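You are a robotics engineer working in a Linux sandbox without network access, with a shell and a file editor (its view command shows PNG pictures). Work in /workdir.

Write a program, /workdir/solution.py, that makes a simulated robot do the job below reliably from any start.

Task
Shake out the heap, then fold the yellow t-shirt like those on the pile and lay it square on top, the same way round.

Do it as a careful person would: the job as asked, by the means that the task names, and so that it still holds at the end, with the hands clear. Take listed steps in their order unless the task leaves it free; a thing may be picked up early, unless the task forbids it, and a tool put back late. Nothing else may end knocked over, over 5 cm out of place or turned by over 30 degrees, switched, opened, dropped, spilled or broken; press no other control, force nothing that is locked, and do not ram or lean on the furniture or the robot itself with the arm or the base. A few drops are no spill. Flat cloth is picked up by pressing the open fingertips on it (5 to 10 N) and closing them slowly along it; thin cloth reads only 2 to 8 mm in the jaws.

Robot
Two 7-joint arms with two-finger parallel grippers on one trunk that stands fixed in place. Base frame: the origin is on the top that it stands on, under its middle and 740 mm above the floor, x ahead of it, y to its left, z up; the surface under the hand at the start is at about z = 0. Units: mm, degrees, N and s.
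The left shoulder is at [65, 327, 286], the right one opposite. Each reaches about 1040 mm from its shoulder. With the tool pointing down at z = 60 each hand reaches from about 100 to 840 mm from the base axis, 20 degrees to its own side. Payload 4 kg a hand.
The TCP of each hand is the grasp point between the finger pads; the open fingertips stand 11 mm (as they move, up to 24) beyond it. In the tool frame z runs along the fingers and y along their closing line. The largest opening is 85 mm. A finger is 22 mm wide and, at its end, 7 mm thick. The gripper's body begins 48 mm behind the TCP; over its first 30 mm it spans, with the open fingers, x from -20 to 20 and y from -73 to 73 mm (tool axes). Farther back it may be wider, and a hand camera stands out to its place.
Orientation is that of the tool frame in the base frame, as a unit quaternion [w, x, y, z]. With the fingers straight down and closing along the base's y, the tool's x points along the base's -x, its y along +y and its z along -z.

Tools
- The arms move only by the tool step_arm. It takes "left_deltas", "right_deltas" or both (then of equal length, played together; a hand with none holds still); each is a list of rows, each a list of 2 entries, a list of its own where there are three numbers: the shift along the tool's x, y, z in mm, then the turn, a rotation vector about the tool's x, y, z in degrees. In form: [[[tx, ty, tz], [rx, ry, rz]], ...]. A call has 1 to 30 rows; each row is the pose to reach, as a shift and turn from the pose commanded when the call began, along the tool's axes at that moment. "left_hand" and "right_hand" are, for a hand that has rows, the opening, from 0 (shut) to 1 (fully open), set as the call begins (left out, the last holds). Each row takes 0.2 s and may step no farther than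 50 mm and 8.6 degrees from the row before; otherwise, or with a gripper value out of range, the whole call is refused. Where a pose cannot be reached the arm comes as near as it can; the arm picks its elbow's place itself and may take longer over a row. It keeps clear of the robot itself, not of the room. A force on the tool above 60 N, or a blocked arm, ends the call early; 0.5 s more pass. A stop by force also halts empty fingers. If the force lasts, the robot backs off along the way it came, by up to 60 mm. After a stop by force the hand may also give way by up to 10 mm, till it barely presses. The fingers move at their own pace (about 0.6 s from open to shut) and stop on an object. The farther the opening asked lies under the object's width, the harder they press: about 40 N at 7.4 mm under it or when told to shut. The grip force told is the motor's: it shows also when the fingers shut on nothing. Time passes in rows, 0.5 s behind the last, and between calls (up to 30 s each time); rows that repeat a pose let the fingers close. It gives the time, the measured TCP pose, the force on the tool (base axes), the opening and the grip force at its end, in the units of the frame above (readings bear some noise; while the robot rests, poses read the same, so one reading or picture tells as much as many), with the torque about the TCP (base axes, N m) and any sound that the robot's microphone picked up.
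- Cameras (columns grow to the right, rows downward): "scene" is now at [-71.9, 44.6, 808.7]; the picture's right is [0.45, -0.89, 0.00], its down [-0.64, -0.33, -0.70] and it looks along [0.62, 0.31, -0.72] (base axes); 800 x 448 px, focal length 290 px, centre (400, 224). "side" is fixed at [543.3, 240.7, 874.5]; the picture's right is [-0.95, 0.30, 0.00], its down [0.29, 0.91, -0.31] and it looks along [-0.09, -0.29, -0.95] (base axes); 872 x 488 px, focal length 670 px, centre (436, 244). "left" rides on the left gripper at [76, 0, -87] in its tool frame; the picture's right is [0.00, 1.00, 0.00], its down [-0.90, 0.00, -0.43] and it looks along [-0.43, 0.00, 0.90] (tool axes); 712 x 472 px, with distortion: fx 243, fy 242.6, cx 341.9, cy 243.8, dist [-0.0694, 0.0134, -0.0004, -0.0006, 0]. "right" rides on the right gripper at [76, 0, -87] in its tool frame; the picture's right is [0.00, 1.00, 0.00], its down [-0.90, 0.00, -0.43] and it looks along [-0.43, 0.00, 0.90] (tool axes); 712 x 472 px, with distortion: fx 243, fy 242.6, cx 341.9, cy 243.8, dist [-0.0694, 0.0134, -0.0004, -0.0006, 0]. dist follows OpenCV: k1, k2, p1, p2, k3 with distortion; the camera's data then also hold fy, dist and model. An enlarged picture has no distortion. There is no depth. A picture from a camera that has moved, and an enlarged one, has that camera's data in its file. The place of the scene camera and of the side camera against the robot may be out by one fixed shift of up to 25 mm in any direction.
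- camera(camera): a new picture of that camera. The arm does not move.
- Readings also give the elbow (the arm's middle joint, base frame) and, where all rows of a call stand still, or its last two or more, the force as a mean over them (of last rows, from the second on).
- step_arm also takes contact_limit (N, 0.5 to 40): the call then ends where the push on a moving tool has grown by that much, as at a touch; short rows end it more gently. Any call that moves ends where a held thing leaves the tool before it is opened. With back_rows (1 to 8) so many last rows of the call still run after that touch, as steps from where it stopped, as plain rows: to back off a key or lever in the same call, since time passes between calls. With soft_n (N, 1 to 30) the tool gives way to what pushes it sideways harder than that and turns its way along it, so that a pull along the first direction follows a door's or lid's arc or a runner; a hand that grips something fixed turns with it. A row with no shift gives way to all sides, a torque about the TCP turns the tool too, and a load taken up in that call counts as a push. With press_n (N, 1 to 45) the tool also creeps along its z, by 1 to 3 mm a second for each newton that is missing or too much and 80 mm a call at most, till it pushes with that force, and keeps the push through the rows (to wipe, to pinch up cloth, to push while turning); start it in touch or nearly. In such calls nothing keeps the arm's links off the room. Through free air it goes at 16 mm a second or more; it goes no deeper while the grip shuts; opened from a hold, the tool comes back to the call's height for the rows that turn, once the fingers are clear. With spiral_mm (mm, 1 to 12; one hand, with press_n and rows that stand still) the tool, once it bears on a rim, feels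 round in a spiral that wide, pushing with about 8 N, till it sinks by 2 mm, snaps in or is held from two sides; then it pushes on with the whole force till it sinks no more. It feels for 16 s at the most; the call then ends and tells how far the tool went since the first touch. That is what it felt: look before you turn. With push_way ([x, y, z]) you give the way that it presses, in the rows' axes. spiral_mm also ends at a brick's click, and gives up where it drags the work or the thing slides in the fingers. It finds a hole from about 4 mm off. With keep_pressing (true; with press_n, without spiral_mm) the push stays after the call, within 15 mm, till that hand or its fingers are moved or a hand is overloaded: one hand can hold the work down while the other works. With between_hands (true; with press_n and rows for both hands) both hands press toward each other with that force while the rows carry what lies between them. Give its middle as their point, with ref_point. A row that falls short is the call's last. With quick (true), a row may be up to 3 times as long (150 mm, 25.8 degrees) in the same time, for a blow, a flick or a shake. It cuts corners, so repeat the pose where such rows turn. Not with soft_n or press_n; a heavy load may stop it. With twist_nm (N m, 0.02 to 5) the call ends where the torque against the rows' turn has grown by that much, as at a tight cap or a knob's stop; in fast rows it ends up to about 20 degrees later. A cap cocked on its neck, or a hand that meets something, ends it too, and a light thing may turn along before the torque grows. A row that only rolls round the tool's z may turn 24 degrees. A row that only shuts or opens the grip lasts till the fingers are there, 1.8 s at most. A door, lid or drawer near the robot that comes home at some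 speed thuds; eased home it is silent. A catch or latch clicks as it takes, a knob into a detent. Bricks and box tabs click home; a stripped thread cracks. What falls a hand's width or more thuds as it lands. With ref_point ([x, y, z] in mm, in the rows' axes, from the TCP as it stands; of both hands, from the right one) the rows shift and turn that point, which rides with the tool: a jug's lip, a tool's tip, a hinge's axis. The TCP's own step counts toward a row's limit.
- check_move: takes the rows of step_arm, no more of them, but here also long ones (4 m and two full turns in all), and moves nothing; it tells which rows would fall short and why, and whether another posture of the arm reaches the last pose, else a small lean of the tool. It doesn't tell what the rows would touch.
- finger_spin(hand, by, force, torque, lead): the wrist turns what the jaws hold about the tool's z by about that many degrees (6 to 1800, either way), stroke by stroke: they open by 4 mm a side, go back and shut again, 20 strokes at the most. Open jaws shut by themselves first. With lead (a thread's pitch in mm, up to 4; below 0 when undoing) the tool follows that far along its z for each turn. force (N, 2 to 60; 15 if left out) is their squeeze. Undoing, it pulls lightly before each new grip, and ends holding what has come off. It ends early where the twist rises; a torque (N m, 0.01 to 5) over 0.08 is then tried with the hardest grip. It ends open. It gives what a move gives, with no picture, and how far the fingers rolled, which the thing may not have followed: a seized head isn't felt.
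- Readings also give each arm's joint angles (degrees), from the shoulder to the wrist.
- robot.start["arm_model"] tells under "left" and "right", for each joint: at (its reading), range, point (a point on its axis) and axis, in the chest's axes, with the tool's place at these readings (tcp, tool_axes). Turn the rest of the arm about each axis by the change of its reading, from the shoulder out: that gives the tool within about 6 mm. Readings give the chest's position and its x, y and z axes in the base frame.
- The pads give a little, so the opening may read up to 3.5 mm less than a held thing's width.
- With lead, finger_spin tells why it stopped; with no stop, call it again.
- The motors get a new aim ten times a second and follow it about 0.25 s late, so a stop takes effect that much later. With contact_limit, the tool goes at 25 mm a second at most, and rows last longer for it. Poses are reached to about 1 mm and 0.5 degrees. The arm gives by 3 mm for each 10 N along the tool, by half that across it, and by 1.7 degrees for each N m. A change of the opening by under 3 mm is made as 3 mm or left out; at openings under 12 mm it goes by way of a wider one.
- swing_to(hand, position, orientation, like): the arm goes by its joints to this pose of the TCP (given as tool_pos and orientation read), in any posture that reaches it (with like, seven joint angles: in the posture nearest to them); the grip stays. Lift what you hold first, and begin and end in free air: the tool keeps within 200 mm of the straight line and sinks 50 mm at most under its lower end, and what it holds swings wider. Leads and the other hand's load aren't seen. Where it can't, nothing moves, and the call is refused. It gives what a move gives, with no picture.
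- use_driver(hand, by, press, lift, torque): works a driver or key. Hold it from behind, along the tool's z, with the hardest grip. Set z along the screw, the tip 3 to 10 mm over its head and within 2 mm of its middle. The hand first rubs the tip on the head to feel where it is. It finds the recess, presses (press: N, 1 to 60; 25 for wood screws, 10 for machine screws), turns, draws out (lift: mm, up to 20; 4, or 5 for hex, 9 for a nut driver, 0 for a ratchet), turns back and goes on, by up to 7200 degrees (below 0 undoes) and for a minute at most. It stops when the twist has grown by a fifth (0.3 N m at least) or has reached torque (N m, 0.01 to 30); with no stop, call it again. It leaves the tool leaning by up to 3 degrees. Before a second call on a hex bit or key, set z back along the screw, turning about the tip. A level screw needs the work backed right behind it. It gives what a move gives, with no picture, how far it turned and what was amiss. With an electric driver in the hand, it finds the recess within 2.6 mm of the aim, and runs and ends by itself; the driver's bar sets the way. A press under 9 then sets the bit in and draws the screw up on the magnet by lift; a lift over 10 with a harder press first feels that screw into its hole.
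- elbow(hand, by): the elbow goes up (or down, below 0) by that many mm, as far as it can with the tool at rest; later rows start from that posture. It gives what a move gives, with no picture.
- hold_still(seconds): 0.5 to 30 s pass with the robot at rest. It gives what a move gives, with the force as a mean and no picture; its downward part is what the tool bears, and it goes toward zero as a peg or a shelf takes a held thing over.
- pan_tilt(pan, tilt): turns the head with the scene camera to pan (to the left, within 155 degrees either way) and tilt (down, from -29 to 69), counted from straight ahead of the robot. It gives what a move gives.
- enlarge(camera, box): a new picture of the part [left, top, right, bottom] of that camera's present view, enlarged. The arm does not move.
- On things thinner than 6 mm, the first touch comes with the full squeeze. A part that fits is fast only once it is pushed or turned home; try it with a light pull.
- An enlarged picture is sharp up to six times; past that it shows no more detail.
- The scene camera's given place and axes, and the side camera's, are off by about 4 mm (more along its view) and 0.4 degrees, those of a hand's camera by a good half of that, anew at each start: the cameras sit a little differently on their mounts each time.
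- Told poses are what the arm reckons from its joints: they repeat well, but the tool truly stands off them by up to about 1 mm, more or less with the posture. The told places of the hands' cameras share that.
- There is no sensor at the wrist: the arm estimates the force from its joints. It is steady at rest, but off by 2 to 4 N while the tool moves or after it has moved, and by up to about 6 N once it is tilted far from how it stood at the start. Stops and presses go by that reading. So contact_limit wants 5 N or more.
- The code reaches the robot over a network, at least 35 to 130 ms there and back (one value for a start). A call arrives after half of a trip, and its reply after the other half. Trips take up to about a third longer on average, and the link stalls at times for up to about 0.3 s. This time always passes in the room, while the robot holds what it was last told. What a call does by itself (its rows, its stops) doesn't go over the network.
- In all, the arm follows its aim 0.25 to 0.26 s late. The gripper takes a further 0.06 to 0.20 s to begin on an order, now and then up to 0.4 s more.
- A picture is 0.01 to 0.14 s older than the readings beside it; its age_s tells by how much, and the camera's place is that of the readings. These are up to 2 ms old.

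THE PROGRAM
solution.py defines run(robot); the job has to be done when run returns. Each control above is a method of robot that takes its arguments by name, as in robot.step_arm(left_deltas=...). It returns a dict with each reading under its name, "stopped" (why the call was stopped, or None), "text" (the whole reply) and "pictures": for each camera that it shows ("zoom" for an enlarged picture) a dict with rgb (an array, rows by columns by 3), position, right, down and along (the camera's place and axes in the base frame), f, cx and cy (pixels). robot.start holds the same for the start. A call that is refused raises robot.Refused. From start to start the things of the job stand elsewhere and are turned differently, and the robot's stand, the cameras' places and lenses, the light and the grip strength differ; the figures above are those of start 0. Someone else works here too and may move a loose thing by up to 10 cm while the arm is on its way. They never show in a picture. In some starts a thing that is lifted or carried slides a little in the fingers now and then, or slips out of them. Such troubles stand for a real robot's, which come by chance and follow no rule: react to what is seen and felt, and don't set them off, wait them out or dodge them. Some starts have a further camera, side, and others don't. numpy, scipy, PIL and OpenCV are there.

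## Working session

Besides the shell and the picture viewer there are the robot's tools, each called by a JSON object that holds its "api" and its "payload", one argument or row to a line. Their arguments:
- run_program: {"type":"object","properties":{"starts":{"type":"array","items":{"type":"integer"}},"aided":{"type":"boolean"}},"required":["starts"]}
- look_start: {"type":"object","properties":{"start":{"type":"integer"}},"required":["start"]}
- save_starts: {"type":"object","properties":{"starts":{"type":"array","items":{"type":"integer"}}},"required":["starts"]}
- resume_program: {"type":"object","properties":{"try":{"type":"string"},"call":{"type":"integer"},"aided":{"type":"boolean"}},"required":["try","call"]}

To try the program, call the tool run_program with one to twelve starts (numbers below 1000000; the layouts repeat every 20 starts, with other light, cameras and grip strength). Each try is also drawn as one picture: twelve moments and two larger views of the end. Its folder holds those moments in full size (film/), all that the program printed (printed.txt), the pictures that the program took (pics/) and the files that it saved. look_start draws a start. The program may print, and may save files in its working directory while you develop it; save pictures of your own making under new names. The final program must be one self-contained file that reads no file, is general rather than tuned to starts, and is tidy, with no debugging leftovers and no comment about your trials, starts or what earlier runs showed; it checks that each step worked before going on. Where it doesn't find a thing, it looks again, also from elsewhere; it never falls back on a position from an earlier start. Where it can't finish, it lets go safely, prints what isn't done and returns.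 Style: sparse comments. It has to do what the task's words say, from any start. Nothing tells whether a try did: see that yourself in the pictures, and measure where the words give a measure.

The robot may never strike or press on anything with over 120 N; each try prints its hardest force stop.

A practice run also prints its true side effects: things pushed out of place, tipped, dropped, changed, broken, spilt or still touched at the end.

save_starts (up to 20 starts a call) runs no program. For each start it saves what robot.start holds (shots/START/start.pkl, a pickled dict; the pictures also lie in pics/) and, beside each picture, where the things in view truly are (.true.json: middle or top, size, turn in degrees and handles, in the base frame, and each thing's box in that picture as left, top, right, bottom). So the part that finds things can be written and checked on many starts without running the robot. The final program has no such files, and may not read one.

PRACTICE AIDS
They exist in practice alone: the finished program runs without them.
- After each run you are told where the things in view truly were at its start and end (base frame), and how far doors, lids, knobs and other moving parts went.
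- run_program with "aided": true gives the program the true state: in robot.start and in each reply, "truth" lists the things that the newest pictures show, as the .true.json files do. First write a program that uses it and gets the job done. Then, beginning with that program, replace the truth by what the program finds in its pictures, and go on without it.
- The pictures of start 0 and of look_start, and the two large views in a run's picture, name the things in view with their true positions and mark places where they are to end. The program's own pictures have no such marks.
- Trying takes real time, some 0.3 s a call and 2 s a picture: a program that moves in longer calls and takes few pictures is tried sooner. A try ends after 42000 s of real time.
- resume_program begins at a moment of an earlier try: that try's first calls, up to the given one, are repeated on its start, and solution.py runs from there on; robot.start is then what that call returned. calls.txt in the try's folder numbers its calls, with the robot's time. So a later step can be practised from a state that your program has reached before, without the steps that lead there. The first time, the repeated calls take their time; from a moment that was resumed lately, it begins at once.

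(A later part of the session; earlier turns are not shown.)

```bash
cd /workdir && cat tools/sim.py tools/mock.py tools/plans.py tools/lays.py tools/env.py; cat src/lib0.py
```

```text
"Kinematic robot + crude cloth + renderer: for logic and reach tests only."
import sys,numpy as np,cv2; sys.path[:0]=['/workdir','/workdir/tools']
import solution as S
from mock import Mock,Refused,Rot
from layouts import layout
class Sim(Mock):
    def __init__(s,i,slips=()):
        super().__init__(i%20); s.rng=np.random.default_rng(i); s.slips=list(slips); s.start.pop('truth')
        (a,b),heap,piles=layout(i%20); m=i%20 in(6,16)
        s.N=np.array([S.way(45+90*k) for k in range(4)]); s.o=S.vec(a,900 if m else 800-b,800-a if m else 900,b)
        p=piles[0]; s.pile=S.Pile(*p['centre'][:2],p['yaw']+90,202,230,36)
        r=17.2; gx,gy=np.meshgrid(np.arange(-16,16),np.arange(0,28)); cells=[(x,y) for x,y in zip(gx.ravel(),gy.ravel()) if cv2.pointPolygonTest(S.OUTLINE.astype(np.float32),(float((x+.5)*r),float((y+.5)*r)),False)>0]
        idx={}; s.Q=np.array([[idx.setdefault((x+i_,y+j),len(idx)) for i_,j in((0,0),(1,0),(1,1),(0,1))] for x,y in cells])
        s.M=np.array(list(idx),float)*r
        E={tuple(sorted((q[i_],q[j]))) for q in s.Q for i_,j in((0,1),(1,2),(2,3),(3,0),(0,2),(1,3))}; s.E=np.array(list(E)); s.L=S.norm(s.M[s.E[:,0]]-s.M[s.E[:,1]])
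        s.deg=np.bincount(s.E.ravel())[:,None]; c=s.M[s.Q].mean(1); s.ink=(np.abs(c[:,0])<45)&(c[:,1]>240)&(c[:,1]<335)&(np.arange(len(c))%2==0)
        ang=s.rng.uniform(0,6.3); R=np.array([[np.cos(ang),np.sin(ang)],[-np.sin(ang),np.cos(ang)]]); P=(s.M-s.rng.uniform((-100,120),(100,350)))@R
        tri=lambda v,w:np.abs((v+w)%(4*w)-2*w)-w
        s.X=np.c_[tri(P,72)+heap['centre'][:2],np.full(len(P),2.)]; s.V=np.zeros_like(s.X); s.stamp=s.rng.random(len(P))*.01; s.held={}; s.heap=True; s.film=[]; s.cheat=True; s.hung=False; s.pending=None
        s.base={c:s.start['pictures'][c] for c in('scene','left','right')}; s.rays={}
    def support(s,X): return np.where((s.o-X[:,:2]@s.N.T).min(1)>0,np.where((s.pile.distance(X[:,:2])<0),36,0),-740)+2.
    def tipframe(s,h):
        p,R,_,_=s.A[h].fk(s.q[h]); return p+R[:,2]*24,R
    def cloth(s,T,prev):
        if s.heap and not s.held: return
        n=max(1,int(T*40)); dt=T/n; now={h:s.tipframe(h) for h in s.held}; a,b=s.E.T; N=len(s.X)
        for k in range(1,n+1):
            X0=s.X; s.V*=.88; s.V[:,2]-=9810*dt; X=X0+s.V*dt+np.c_[np.zeros((N,2)),s.rng.random(N)*.3]
            sup=s.support(X0); sup=np.where((X0[:,2]<-12),-738,sup)
            pins={h:(lambda f:f(prev.get(h,now[h]))*(1-k/n)+f(now[h])*k/n)(lambda t:t[0]+s.held[h][1]@t[1].T) for h in s.held}
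            for it in range(10):
                for h,(ids,off,d,near) in s.held.items():
                    v=X-pins[h][near]; l=S.norm(v)+1e-9; X-=v*np.maximum(1-d*1.01/l,0)[:,None]; X[ids]=pins[h]
                v=X[b]-X[a]; l=S.norm(v)+1e-9; c=v*((1-s.L/l)*np.where(l>s.L,1,.35))[:,None]
                X+=np.stack([np.bincount(a,c[:,j],N)-np.bincount(b,c[:,j],N) for j in range(3)],1)/s.deg*1.3
                low=X[:,2]<sup; X[:,2]=np.maximum(X[:,2],sup)
            con=X[:,2]<sup+1.5; dx=X[:,:2]-X0[:,:2]; l=S.norm(dx)+1e-9; X[con,:2]-=(dx*np.minimum(1,3/l)[:,None])[con]
            for h,(ids,off,d,near) in s.held.items():
                v=X-pins[h][near]; l=S.norm(v)+1e-9; X-=v*np.maximum(1-d*1.01/l,0)[:,None]; X[ids]=pins[h]
            s.V=(X-X0)/dt; s.V[con,:2]*=.3; s.X=X; s.stamp[X[:,2]>sup+7]=s.t+dt*k
    def close(s,h,w):
        t,R=s.tipframe(h); loc=(s.X-t)@R
        ids=np.flatnonzero((np.abs(loc[:,0])<13)&(np.abs(loc[:,1])<w/2+2)&(loc[:,2]<(70 if s.heap else 16))&(loc[:,2]>-30))
        if not len(ids): s.w[h]=0.; return
        if s.heap: ids=ids[np.argsort(-s.stamp[ids])[:1]]; s.heap=False
        off=np.c_[loc[ids,0],loc[ids,1]*.1,-np.maximum(w/2-np.abs(loc[ids,1]),0)]
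        D=S.norm(s.M[:,None]-s.M[ids]); s.held[h]=(ids,off,D.min(1),D.argmin(1)); s.w[h]=4.
        if len(s.held)==2:
            hs=list(s.held); m=[s.M[s.held[h][0]].mean(0) for h in hs]; t=[s.tipframe(h)[0] for h in hs]
            s.side0=np.sign(((s.M-m[0])@S.across(S.unit(m[1]-m[0])))@((s.X-t[0])@np.cross(S.unit(t[1]-t[0]),S.UP)))
        S.log('      mock grip',h,s.M[ids].mean(0),len(ids))
    def ideal(s,laid=False):
        hs=list(s.held); m=[s.M[s.held[h][0]].mean(0) for h in hs]; t=[s.tipframe(h)[0] for h in hs]; d=s.M-m[0]
        if len(hs)==1:
            r=S.norm(d); th=np.arctan2(d[:,1],d[:,0]); s.X=t[0]+np.c_[.15*r*np.cos(5*th),.15*r*np.sin(3*th),-.97*r]
        else:
            u=S.unit(m[1]-m[0]); a=d@u; b=d@S.across(u); U=S.unit(t[1]-t[0]); n=np.cross(U,S.UP)
            s.hung=not laid; s.stamp[:]=s.t; t0=(t[0]+t[1])/2-U*S.norm(m[1]-m[0])/2
            if laid:
                tr=np.sign((s.X-t0).mean(0)@n); bb=b*np.sign(b.mean()); bb=np.where(bb.min()>-75,bb-19,np.abs(bb)-19); s.X=t0+a[:,None]*U+bb[:,None]*n*tr; s.X[:,2]=s.support(s.X).clip(0); s.pending=s.X.copy(); s.stamp+=.001*np.sign(b)*s.side0*tr
            else: s.X=t0+a[:,None]*U-np.abs(b)[:,None]*S.UP+np.sign(b)[:,None]*n*3
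        s.X[:,2]=np.maximum(s.X[:,2],2); s.V[:]=0
    def taut(s):
        if len(s.held)<2: return -1e9
        return S.norm(s.tipframe('left')[0]-s.tipframe('right')[0])-s.held['left'][2][s.held['right'][0]].min()
    def step_arm(s,**kw):
        hs=[h for h in s.A if h+'_deltas' in kw]; n=len(kw[hs[0]+'_deltas']); assert 1<=n<=30
        k=3 if kw.get('quick') else 1; txt=''; stop=None
        assert not(kw.get('quick') and ('press_n' in kw or 'contact_limit' in kw))
        base={h:s.A[h].fk(s.q[h])[:2] for h in hs}; prev={h:(np.zeros(3),Rot.identity()) for h in hs}; shut=[]
        for h in s.A:
            if h+'_hand' in kw:
                assert h in hs and 0<=kw[h+'_hand']<=1
                if kw[h+'_hand']==0: shut.append(h)
                else: s.w[h]=85*kw[h+'_hand']; s.held.pop(h,None)
        if 'contact_limit' in kw and len(s.held)==2 and s.cheat:
            s.cheat=False; sg=s.rng.choice([-1,1]); P=[(sg*250,361),(-sg*160,17) if s.rng.random()<.75 else (-sg*250,361)]; s.rng.shuffle(P)
            for h,x in zip(list(s.held),P):
                ids=np.array([S.norm(s.M-x).argmin()]); D=S.norm(s.M[:,None]-s.M[ids]); s.held[h]=(ids,np.zeros((1,3)),D.min(1),D.argmin(1))
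        for h in shut:
            if h not in s.held: s.close(h,s.w[h])
        for i in range(n):
            dt=.2; was={h:s.tipframe(h) for h in s.held}
            for h in hs:
                t,r=kw[h+'_deltas'][i]; t=np.array(t); r=Rot.from_rotvec(r,degrees=True); d=np.linalg.norm(t-prev[h][0])
                if d>50*k or np.degrees((prev[h][1].inv()*r).magnitude())>8.6*k: raise Refused(f'row {i} {d} {np.degrees((prev[h][1].inv()*r).magnitude())}')
                if 'contact_limit' in kw: dt=max(dt,d/25)
                prev[h]=(t,r); p,R=base[h]; q0=s.q[h].copy(); q=q0.copy(); q[2]*=.8
                q,e=s.A[h].ik(p+R@t,Rot.from_matrix(R)*r,q); dt=max(dt,np.degrees(np.abs(q-q0)).max()/60); s.q[h]=q
                if e>3: txt+=f'\n{h} short row {i} by {e:.0f} q {np.degrees(q).round()}'
                tip=s.tipframe(h)[0]
                if s.pile.distance(tip[:2])<14 and tip[2]<40 or tip[2]<-6: txt+=f'\n{h} HITS at {tip}'
            s.cloth(min(dt,.3),was); s.t+=dt
            if any(s.tipframe(h)[0][2]>25 for h in s.held): s.pending=None
            d,m=s.sep()
            if (d<0 or m<0) and 'close' not in txt: txt+=f'\nrow {i} close: arms {d:.0f} mast {m:.0f}'
            if 'contact_limit' in kw and s.taut()>-22: stop='touch'; s.ideal(); break
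            if 'contact_limit' in kw and len(hs)==1 and not s.held and s.w[hs[0]]==0 and s.pile.distance(s.tipframe(hs[0])[0][:2])<0 and s.tipframe(hs[0])[0][2]<41:
                h=hs[0]; p,R=s.A[h].fk(s.q[h])[:2]; s.q[h],_=s.A[h].ik(S.vec(p[:2],65),Rot.from_matrix(R),s.q[h]); stop='touch'; txt=''; break
            if s.taut()>90: txt+=f'\nTORN {s.taut():.0f}'; s.held.pop('left'); s.w['left']=0.
            if s.slips and s.t>s.slips[0] and s.held: s.slips.pop(0); h=s.rng.choice(list(s.held)); s.held.pop(h); s.w[h]=0.; stop='left the tool'; break
        if len(s.held)==1 and s.tipframe(next(iter(s.held)))[0][2]>380: s.ideal(); s.cheat=True
        if len(s.held)==2 and kw.get('quick') and not s.hung and min(s.tipframe(h)[0][2] for h in s.held)>230 and S.norm((s.tipframe('left')[0]-s.tipframe('right')[0]))>230 and not s.cheat: s.hung=True
        if len(s.held)==2 and s.hung and max(s.tipframe(h)[0][2] for h in s.held)<15: s.ideal(True)
        felt=None
        if 'press_n' in kw and len(hs)==1 and not s.held and s.w[hs[0]]==0 and s.pile.distance(s.tipframe(hs[0])[0][:2])<0:
            felt=h=hs[0]; p,R=s.A[h].fk(s.q[h])[:2]; s.q[h],_=s.A[h].ik(S.vec(p[:2],65),Rot.from_matrix(R),s.q[h])
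        if txt: s.bad.append((round(s.t),txt))
        s.cloth(.5,{}); s.t+=.5; L=s.read(txt); L['stopped']=stop
        if felt: L[felt+'_ft_force']=[0,0,4.5]
        return L
    def check_move(s,**kw):
        q0=dict(s.q); base={h:s.A[h].fk(s.q[h])[:2] for h in s.A}; bad=False
        for i in range(len(kw['left_deltas'])):
            for h in s.A:
                t,r=kw[h+'_deltas'][i]; p,R=base[h]; q=s.q[h].copy(); q[2]*=.8
                s.q[h],e=s.A[h].ik(p+R@t,Rot.from_matrix(R)*Rot.from_rotvec(r,degrees=True),q); bad|=e>3
            bad|=min(s.sep())<0
        s.q=q0; return {'text':'short' if bad else 'every row is in reach'}
    def render(s,pic,cam):
        H,W=pic['rgb'].shape[:2]
        if cam not in s.rays:
            uv=np.stack(np.meshgrid(np.arange(W)+.5,np.arange(H)+.5),-1).reshape(-1,1,2).astype(np.float32)
            K=np.array([[pic['f'],0,pic['cx']],[0,pic.get('fy',pic['f']),pic['cy']],[0,0,1]]); s.rays[cam]=cv2.undistortPoints(uv,K,np.array([0]*5 if pic.get('dist') is None else pic['dist'],float)).reshape(H,W,2)
        r=s.rays[cam]; C=np.array(pic['position']); D=r[...,:1]*pic['right']+r[...,1:]*pic['down']+pic['along']; at=lambda z:C[:2]+D[...,:2]*((z-C[2])/np.minimum(D[...,2:],-1e-3))
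        im=np.where(((s.o-at(0)@s.N.T).min(-1)>0)[...,None],[200,203,200],s.rng.normal(0,12,(H,W,1))+[150,125,130]).clip(0,255).astype(np.uint8)
        for z in(8,22,36): im[s.pile.distance(at(z))<0]=(235,175,40)
        l=s.pile.frame.local(at(36)); im[(S.norm(l-(0,-50))<32)&(np.sin(l[...,0]/3)>0)]=(150,140,100)
        u,v=S.project(pic,s.X); P=s.X[s.Q]; nrm=np.cross(P[:,2]-P[:,0],P[:,3]-P[:,1]); front=((C-P[:,0])*nrm).sum(1)>0
        for j in np.argsort(np.maximum(P[:,:,2].mean(1)-s.support(P[:,0])-7,0)*1e3+s.stamp[s.Q].max(1)):
            q=s.Q[j]
            if u[q].min()<-2000 or P[j,0,2]<-100: continue
            cv2.fillConvexPoly(im,(np.c_[u[q]-.5,v[q]-.5]*8).astype(np.int32),(130,130,110) if front[j] and s.ink[j] else (240,180,42) if front[j] else (232,172,40),8,3)
        im[S.own_gripper(pic)]=30; return cv2.GaussianBlur(im,(0,0),.7)
    def camera(s,camera):
        pic=dict(s.base[camera])
        if s.pending is not None: s.X=s.pending; s.pending=None
        for k in('position','right','down','along'): pic[k]=np.array(pic[k],float)
        if camera!='scene':
            p,R,_,_=s.A[camera].fk(s.q[camera]); pic.update(position=p+R@[76,0,-87],right=R@[0,1,0],down=R@[-.903,0,-.43],along=R@[-.43,0,.903])
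        pic['rgb']=s.render(pic,camera)
        if camera!='right':
            top=dict(position=S.vec(380,100,1500),right=S.vec(0,-1,0),down=S.vec(-1,0,0),along=S.vec(0,0,-1),f=380,cx=150,cy=130,rgb=np.zeros((260,300,3),np.uint8)); s.film.append((round(s.t),s.render(top,'top')[...,::-1]))
        return {'pictures':{camera:pic},'text':''}
if __name__=='__main__':
    import os,traceback; from sheet import sheet
    for a in sys.argv[1:]:
        i,*slips=map(int,a.split(',')); os.makedirs(f'/tmp/m{i}',exist_ok=True); os.chdir(f'/tmp/m{i}'); S.LOGFILE=None; S.DUMPS[0]=0; S.SNAP=False; m=Sim(i,slips)
        try: S.run(m)
        except Exception: traceback.print_exc(limit=-4)
        cv2.imwrite('film.png',sheet([f for _,f in m.film],6,300,[t for t,_ in m.film])); l=m.pile.frame.local(m.X[:,:2])
        print(i,'t',round(m.t),'box',l.min(0),l.max(0),'neck',l[S.norm(m.M-(0,450)).argmin()],[x.strip() for x in open('log.txt') if 'LOST' in x],str(m.bad)[:400],flush=True)
"Kinematic stand-in for the robot: checks row limits and reach."
import sys,pickle,numpy as np; sys.path.insert(0,'/workdir/src')
from lib0 import Arm,Rot
class Refused(Exception): pass
class Mock:
    Refused=Refused
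    def __init__(s,i):
        s.start=pickle.load(open(f'/workdir/shots/{i}/start.pkl','rb'))
        import json
        T={}
        for c in ('scene','left','right'):
            for t in json.load(open(f'/workdir/shots/{i}/pics/000_{c}.true.json'))['things']: T[tuple(t['centre'])]=t
        s.start['truth']=list(T.values())
        s.A={h:Arm(s.start['arm_model'][h],np.array(s.start['chest position'])) for h in('left','right')}
        s.q={h:np.radians(s.start[h+'_joint angles']) for h in s.A}; s.w={h:85. for h in s.A}; s.t=0; s.bad=[]; s.minsep=1e9
    def read(s,text=''):
        L={'time':round(s.t,1),'stopped':None,'text':'time'+text,'pictures':{}}
        for h,a in s.A.items():
            p,R,P,_=a.fk(s.q[h])
            L[h+'_tool_pos']=np.round(p,1).tolist(); L[h+'_orientation']=np.round(np.roll(Rot.from_matrix(R).as_quat(),1),3).tolist()
            L[h+'_ft_force']=[0,0,0]; L[h+'_grip_width']=s.w[h]; L[h+'_grip_force']=0; L[h+'_joint angles']=np.degrees(s.q[h]).round(1).tolist(); L[h+'_elbow']=P[3].tolist()
        return L
    def swing_to(s,hand,position,orientation,like=None):
        q,e=s.A[hand].ik(np.array(position),Rot.from_quat(np.roll(orientation,-1)),np.radians(like),200)
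        if e>2: raise Refused('swing')
        if np.abs(np.degrees(q)-like).max()>8: print('like differs',np.degrees(q),like)
        s.q[hand]=q; s.t+=3; return s.read()
    def sep(s):
        pts={}
        for h,a in s.A.items():
            p,R,P,_=a.fk(s.q[h]); c=[]
            for A,B,r in((P[1],P[3],48),(P[3],P[5],45),(P[5],p-R[:,2]*110,45),(p-R[:,2]*110,p-R[:,2]*48,40),(p-R[:,2]*48,p,12)):
                c+=[np.r_[A+(B-A)*k,r] for k in np.linspace(0,1,8)]
            c+=[np.r_[p+R@[76,0,-87],25],np.r_[p+R@[55,0,-160],30]]+[np.r_[p+R@[0,k*(25+s.w[h]*.35),-50],20] for k in(-1,1)]
            pts[h]=np.array(c)
        a,b=pts['left'],pts['right']
        d=(np.linalg.norm(a[:,None,:3]-b[None,:,:3],axis=2)-a[:,None,3]-b[None,:,3]).min()
        mast=np.array([[0,0,50],[40,0,100],[0,0,150]]+[[-z*.08,0,z] for z in range(200,850,50)])
        m=min((np.linalg.norm(c[:,None,:3]-mast[None],axis=2)-c[:,None,3]-45).min() for c in(a,b))
        return d,m
    def step_arm(s,**kw):
        hs=[h for h in s.A if h+'_deltas' in kw]; n=len(kw[hs[0]+'_deltas']); assert 1<=n<=30
        k=3 if kw.get('quick') else 1; txt=''
        assert not(kw.get('quick') and ('press_n' in kw or 'soft_n' in kw))
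        base={h:s.A[h].fk(s.q[h])[:2] for h in hs}; prev={h:(np.zeros(3),Rot.identity()) for h in hs}
        for h in s.A:
            if h+'_hand' in kw: assert h in hs and 0<=kw[h+'_hand']<=1; s.w[h]=max(4.,85*kw[h+'_hand'])
        for i in range(n):
            dt=.2
            for h in hs:
                assert len(kw[h+'_deltas'])==n
                t,r=kw[h+'_deltas'][i]; t=np.array(t); r=Rot.from_rotvec(r,degrees=True)
                if np.linalg.norm(t-prev[h][0])>50*k or np.degrees((prev[h][1].inv()*r).magnitude())>8.6*k: raise Refused(f'row {i} {np.linalg.norm(t-prev[h][0])} {np.degrees((prev[h][1].inv()*r).magnitude())}')
                prev[h]=(t,r); p,R=base[h]
                q0=s.q[h].copy(); q=q0.copy(); q[2]*=.8
                q,e=s.A[h].ik(p+R@t,Rot.from_matrix(R)*r,q)
                dt=max(dt,np.degrees(np.abs(q-q0)).max()/60); s.q[h]=q
                if e>3: txt+=f'\n{h} short row {i} by {e:.0f} q {np.degrees(q).round()}'
            s.t+=dt
            d,m=s.sep()
            if d<10 or m<10: txt+=f'\nrow {i} close: arms {d:.0f} mast {m:.0f}'
            if txt: break
        if txt: s.bad.append(txt)
        s.t+=.5; return s.read(txt)
    def pan_tilt(s,**kw): s.t+=1.5; return s.read()
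    def hold_still(s,seconds): s.t+=seconds; return s.read()
    def camera(s,camera): return {'pictures':{camera:s.start['pictures'][camera]},'text':''}
    def enlarge(s,camera,box): return {'pictures':{'zoom':s.start['pictures'][camera]},'text':''}
import sys,time,numpy as np,cv2; sys.path[:0]=['/workdir','/workdir/tools']
import solution as S
from lays import room,R
from sheet import sheet
import os; os.chdir('/tmp'); S.log=lambda *a:None
class Stop(Exception): pass
ims=[]; H=dict(hem=S.HEM,sleeve=S.SLEEVE,shoulder=S.SHOULDER); M=np.array([-1,1]); k=.27
for i in map(int,sys.argv[2:] or range(20)):
  F=S.Folder(R); F.room=room(i); F.note_pile(F.room.pile); P=F.room.pile
  px=lambda p:np.round(np.c_[170-np.atleast_2d(p)[:,1]*k,260-np.atleast_2d(p)[:,0]*k]).astype(np.int32)
  g=np.stack(np.meshgrid(np.arange(340),np.arange(280)),-1); xy=np.dstack([(260-g[...,1])/k,(170-g[...,0])/k]); row=[]
  for mode in sys.argv[1]:
    im=np.full((280,340,3),60,np.uint8); im[F.room.inside(xy)>0]=230; im[P.distance(xy)<0]=(40,190,240)
    cv2.line(im,*map(tuple,px([P.frame(0,0),P.frame(0,115)])),(0,0,0),2)
    for b in(*F.room.bases.values(),(0,0)): cv2.circle(im,tuple(px(b)[0]),12,(90,90,90),-1)
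    txt=mode; W=S.WAIST; then=[(W[0],W[1]),(W[1],W[0])]
    def draw(l,r,c,f,col):
        global txt
        txt+=f' {c:.0f}'
        if f:
            o=S.hanging(l,r).local(S.OUTLINE); o[:,0]=abs(o[:,0])-19; cv2.polylines(im,[px(f.place(o))],True,col,1)
            for s,cc in((1,(0,160,0)),(-1,(160,0,160))): cv2.circle(im,tuple(px(f(0,s*S.norm(l-r)/2))[0]),3,cc,-1)
    if mode=='e':
        place=F.room.place; got=[]
        def spy(*a,**k): r=place(*a,**k); got.append(r); raise Stop
        F.room.place=spy
        try: F.spread_by_ends()
        except Stop: draw(H['sleeve'],H['sleeve']*M,*got[-1],(0,0,255))
        for h,col in(('left',(0,160,0)),('right',(160,0,160))):
            F.gripping={h}
            try: F.take_tail(620)
            except Stop: c,f=got[-1]; txt+=f' {h[0]}{c:.0f}'; cv2.arrowedLine(im,*map(tuple,px([f(0,0),f(0,470)])),col,1,tipLength=.05)
        del F.room.place
    elif mode=='w':
      for sense,col in((1,(0,0,255)),(-1,(255,0,0))):
        l,r=W; fs=sense*S.hanging(l,r).sense; best=[]
        for side in(1,-1):
            sp=F.crease(S.Frame(S.vec(0,S.MIDDLE),S.vec(1,0),S.vec(0,1)),side*fs,S.SIDE_CREASE); c,f=F.plan(l,r,sense,[(sp['left'],sp['right'])]); best.append((c+F.tuck_cost(side),c,f,side))
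        _,c,f,side=min(best,key=lambda b:b[0]); draw(l,r,c,f,col); txt+='+-'[side<0]
      txt+=f' t{F.tuck_cost(1):.0f},{F.tuck_cost(-1):.0f}'
    else:
        l,r={'s':(H['sleeve'],H['sleeve']*M),'h':(H['hem'],H['hem']*M),'o':(H['shoulder'],H['shoulder']*M),'d':(H['hem'],H['sleeve']),'D':(H['sleeve'],H['hem'])}[mode]
        for sense,col in((1,(0,0,255)),(-1,(255,0,0))): draw(l,r,*F.plan(l,r,sense,then),col)
    cv2.putText(im,f'{i}: '+txt,(4,18),0,.55,(255,255,255),2); ims.append(im); row.append(txt)
  print(i,row)
cv2.imwrite('/workdir/v/plans.png',sheet(ims[:30],5,340))
"real lays as test cases: (name, pics, room, frame, span, truth)"
import sys,re,glob,pickle,ast,numpy as np; sys.path[:0]=['/workdir','/workdir/tools']
import solution as S
from tops import pic
from layouts import layout
class R: start=pickle.load(open('/workdir/shots/0/start.pkl','rb'))
def room(i):
    (a,b),heap,piles=layout(i%20); m=i%20 in(6,16); p=piles[0]
    r=S.Room((np.array([S.way(45+90*k) for k in range(4)]),S.vec(a,900 if m else 800-b,800-a if m else 900,b)),S.Arms(R))
    r.put_pile(S.Pile(*p['centre'][:2],p['yaw']+90,203,228,38)); return r
def old():
    out=[]
    for i,prs in {12:[(67,68),(105,106)],4:[(65,66),(104,105)],2:[(66,67),(104,105)],7:[(66,67),(105,106)],18:[(84,85),(121,122)],0:[(67,68),(93,94)]}.items():
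        L=open(f'/workdir/runs/007_start{i}/log.txt').read().split('\n'); cases=[]
        for k,l in enumerate(L):
            if 'shirt fit' in l:
                lay=[x for x in L[:k] if re.search(r'/lay \d',x)][-2:]; tr=[x for x in L[:k] if 'truth' in x][-1]
                (l0,r0),(l1,r1)=[[np.array(v.split(),float) for v in re.findall(r' [LR]\[([^\]]*)\]',x)] for x in lay]
                y=S.unit((l1-r1)[:2]); x=S.across(y); x*=np.sign(x@(l0+r0-l1-r1)[:2])
                a,b=re.search(r'truth (\[\[.*?\]\]) (\[.*?\])',tr).groups()
                cases.append((S.Frame((l1+r1)[:2]/2,x,y),S.norm((l1-r1)[:2]),np.array(ast.literal_eval(a)+[ast.literal_eval(b)],float)))
        for pr,(f,sp,t) in zip(prs,cases): out.append((f'{i}:{pr[0]}',[pic(f'007_start{i}',n) for n in pr],room(i),f,sp,t))
    return out
import sys,pickle,json,time,glob,re; sys.path.insert(0,'/workdir/tools')
from sheet import sheet
from geo import loadpic
import os
exec(''.join(open(f'/workdir/src/{f}.py').read() for f in ('head','vision','motion','room','shirt') if os.path.exists(f'/workdir/src/{f}.py')))
np.set_printoptions(precision=0, suppress=True, linewidth=200)
def top(pic,g,z=3):
    rgb,seen=sample(pic,g.at(z)); rgb[~seen]=0; return rgb[:,:,::-1].copy()
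import time, pickle
import numpy as np, cv2
from scipy.spatial.transform import Rotation as Rot, Slerp
np.set_printoptions(precision=0, suppress=True)
UP = np.array([0, 0, 1.0])
def V(*a): return np.array(a, float)
def unit(v): v = np.asarray(v, float); return v / (np.linalg.norm(v) + 1e-12)
def aim(yaw=0.0, tilt=0.0, roll=0.0):
    "tool down, tilted toward heading yaw, then rolled about its own z"
    return Rot.from_euler('ZYZ', [yaw, 180 - tilt, roll], degrees=True)

class Arm:
    def __init__(s, m, chest):
        s.at = np.radians(m['at']); s.lim = np.radians(m['range'])
        s.pt = np.array(m['point']) + chest; s.ax = np.array([unit(a) for a in m['axis']])
        s.tcp = np.array(m['tcp']) + chest; s.R = Rot.from_matrix(np.array(m['tool_axes']).T).as_matrix()
        s.K = np.array([np.cross(np.eye(3), a) for a in s.ax]); s.K2 = s.K @ s.K
    def fk(s, q):
        d = q - s.at
        Rs = np.eye(3) + np.sin(d)[:, None, None] * s.K + (1 - np.cos(d))[:, None, None] * s.K2
        R = np.eye(3); t = np.zeros(3); P = np.empty((7, 3)); A = np.empty((7, 3))
        for i in range(7):
            P[i] = R @ s.pt[i] + t; A[i] = R @ s.ax[i]
            R = R @ Rs[i]; t = P[i] - R @ s.pt[i]
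        return R @ s.tcp + t, R @ s.R, P, A
    def ik(s, p, R, q, n=60):
        R = R.as_matrix(); q = q.copy(); lo, hi = s.lim[:, 0] + .04, s.lim[:, 1] - .04
        for _ in range(n):
            t, M, P, A = s.fk(q)
            e = np.r_[p - t, 300 * cv2.Rodrigues(R @ M.T)[0].ravel()]
            err = np.linalg.norm(e)
            if err < 1: break
            J = np.vstack([np.cross(A, t - P).T, 300 * A.T])
            e *= min(1, 120 / err)
            dq = J.T @ np.linalg.solve(J @ J.T + 200 * np.eye(6), e)
            stuck = ((q + dq < lo) | (q + dq > hi))
            if stuck.any():
                J[:, stuck] = 0; dq = J.T @ np.linalg.solve(J @ J.T + 200 * np.eye(6), e)
            q = np.clip(q + dq, lo, hi)
        return q, err

class Bot:
    def __init__(s, robot):
        s.r = robot; s.last = robot.start; s.t0 = time.time()
    def pose(s, h):
        q = s.last[h + '_orientation']
        return np.array(s.last[h + '_tool_pos'], float), Rot.from_quat([q[1], q[2], q[3], q[0]])
    def log(s, tag):
        L = s.last
        ex = [l for l in L['text'].split('\n') if not l.startswith(('left_', 'right_', 'chest', 'head', 'time', 'left joints', 'right joints'))]
        print(f"[{time.time()-s.t0:.0f}s] t={L['time']} {tag}", *[f"{h[0]} {V(*L[h+'_tool_pos'])} F{V(*L[h+'_ft_force'])} w{L[h+'_grip_width']} q{V(*L[h+'_joint angles'])}" for h in ('left', 'right')], L['stopped'] or '', ex or '', flush=True)
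    def rows(s, paths, grip={}, tag='', **kw):
        a = {}
        for h, path in paths.items():
            p0, R0 = s.pose(h); Ri = R0.inv()
            a[h + '_deltas'] = [[Ri.apply(p - p0).tolist(), (Ri * R).as_rotvec(degrees=True).tolist()] for p, R in path]
            if h in grip: a[h + '_hand'] = grip[h]
        s.last = s.r.step_arm(**a, **kw); s.log(tag)
        return s.last
    def path(s, ways, step=48, turn=8.3):
        cur = {h: s.pose(h) for h in ways[0]}; out = {h: [] for h in cur}
        for w in ways:
            w = {h: (np.array(p, float), cur[h][1] if R is None else R) for h, (p, R) in w.items()}
            n = max(max(1, int(np.ceil(np.linalg.norm(p - cur[h][0]) / step)), int(np.ceil(np.degrees((cur[h][1].inv() * R).magnitude()) / turn))) for h, (p, R) in w.items())
            for h, (p, R) in w.items():
                p0, R0 = cur[h]; rv = (R0.inv() * R).as_rotvec()
                out[h] += [(p0 + (p - p0) * k / n, R0 * Rot.from_rotvec(rv * k / n)) for k in range(1, n + 1)]
                cur[h] = (p, R)
        return out
    def go(s, *ways, step=48, turn=8.3, grip={}, tag='go', **kw):
        if kw.get('quick'): step, turn = (step * 3 if step == 48 else step), turn * 3
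        P = s.path(ways, step, turn); n = len(next(iter(P.values())))
        for i in range(0, n, 30): s.rows({h: v[i:i + 30] for h, v in P.items()}, grip, tag, **kw)
        return s.last
    def grip(s, **g):
        return s.rows({h: [s.pose(h)] for h in g}, g, 'grip')
    def head(s, pan, tilt):
        s.last = s.r.pan_tilt(pan=pan, tilt=tilt)
    def cam(s, c, box=None):
        r = s.r.enlarge(camera=c, box=box) if box else s.r.camera(camera=c)
        T = [t for t in r.get('truth', []) if 'own_corners' in t]
        if T: s.T = T[0]; print(f'[{time.time()-s.t0:.0f}s] truth', {k: T[0][k] for k in ('own_corners', 'neck', 'lies_open', 'top_z')})
        return r['pictures']['zoom' if box else c]
```

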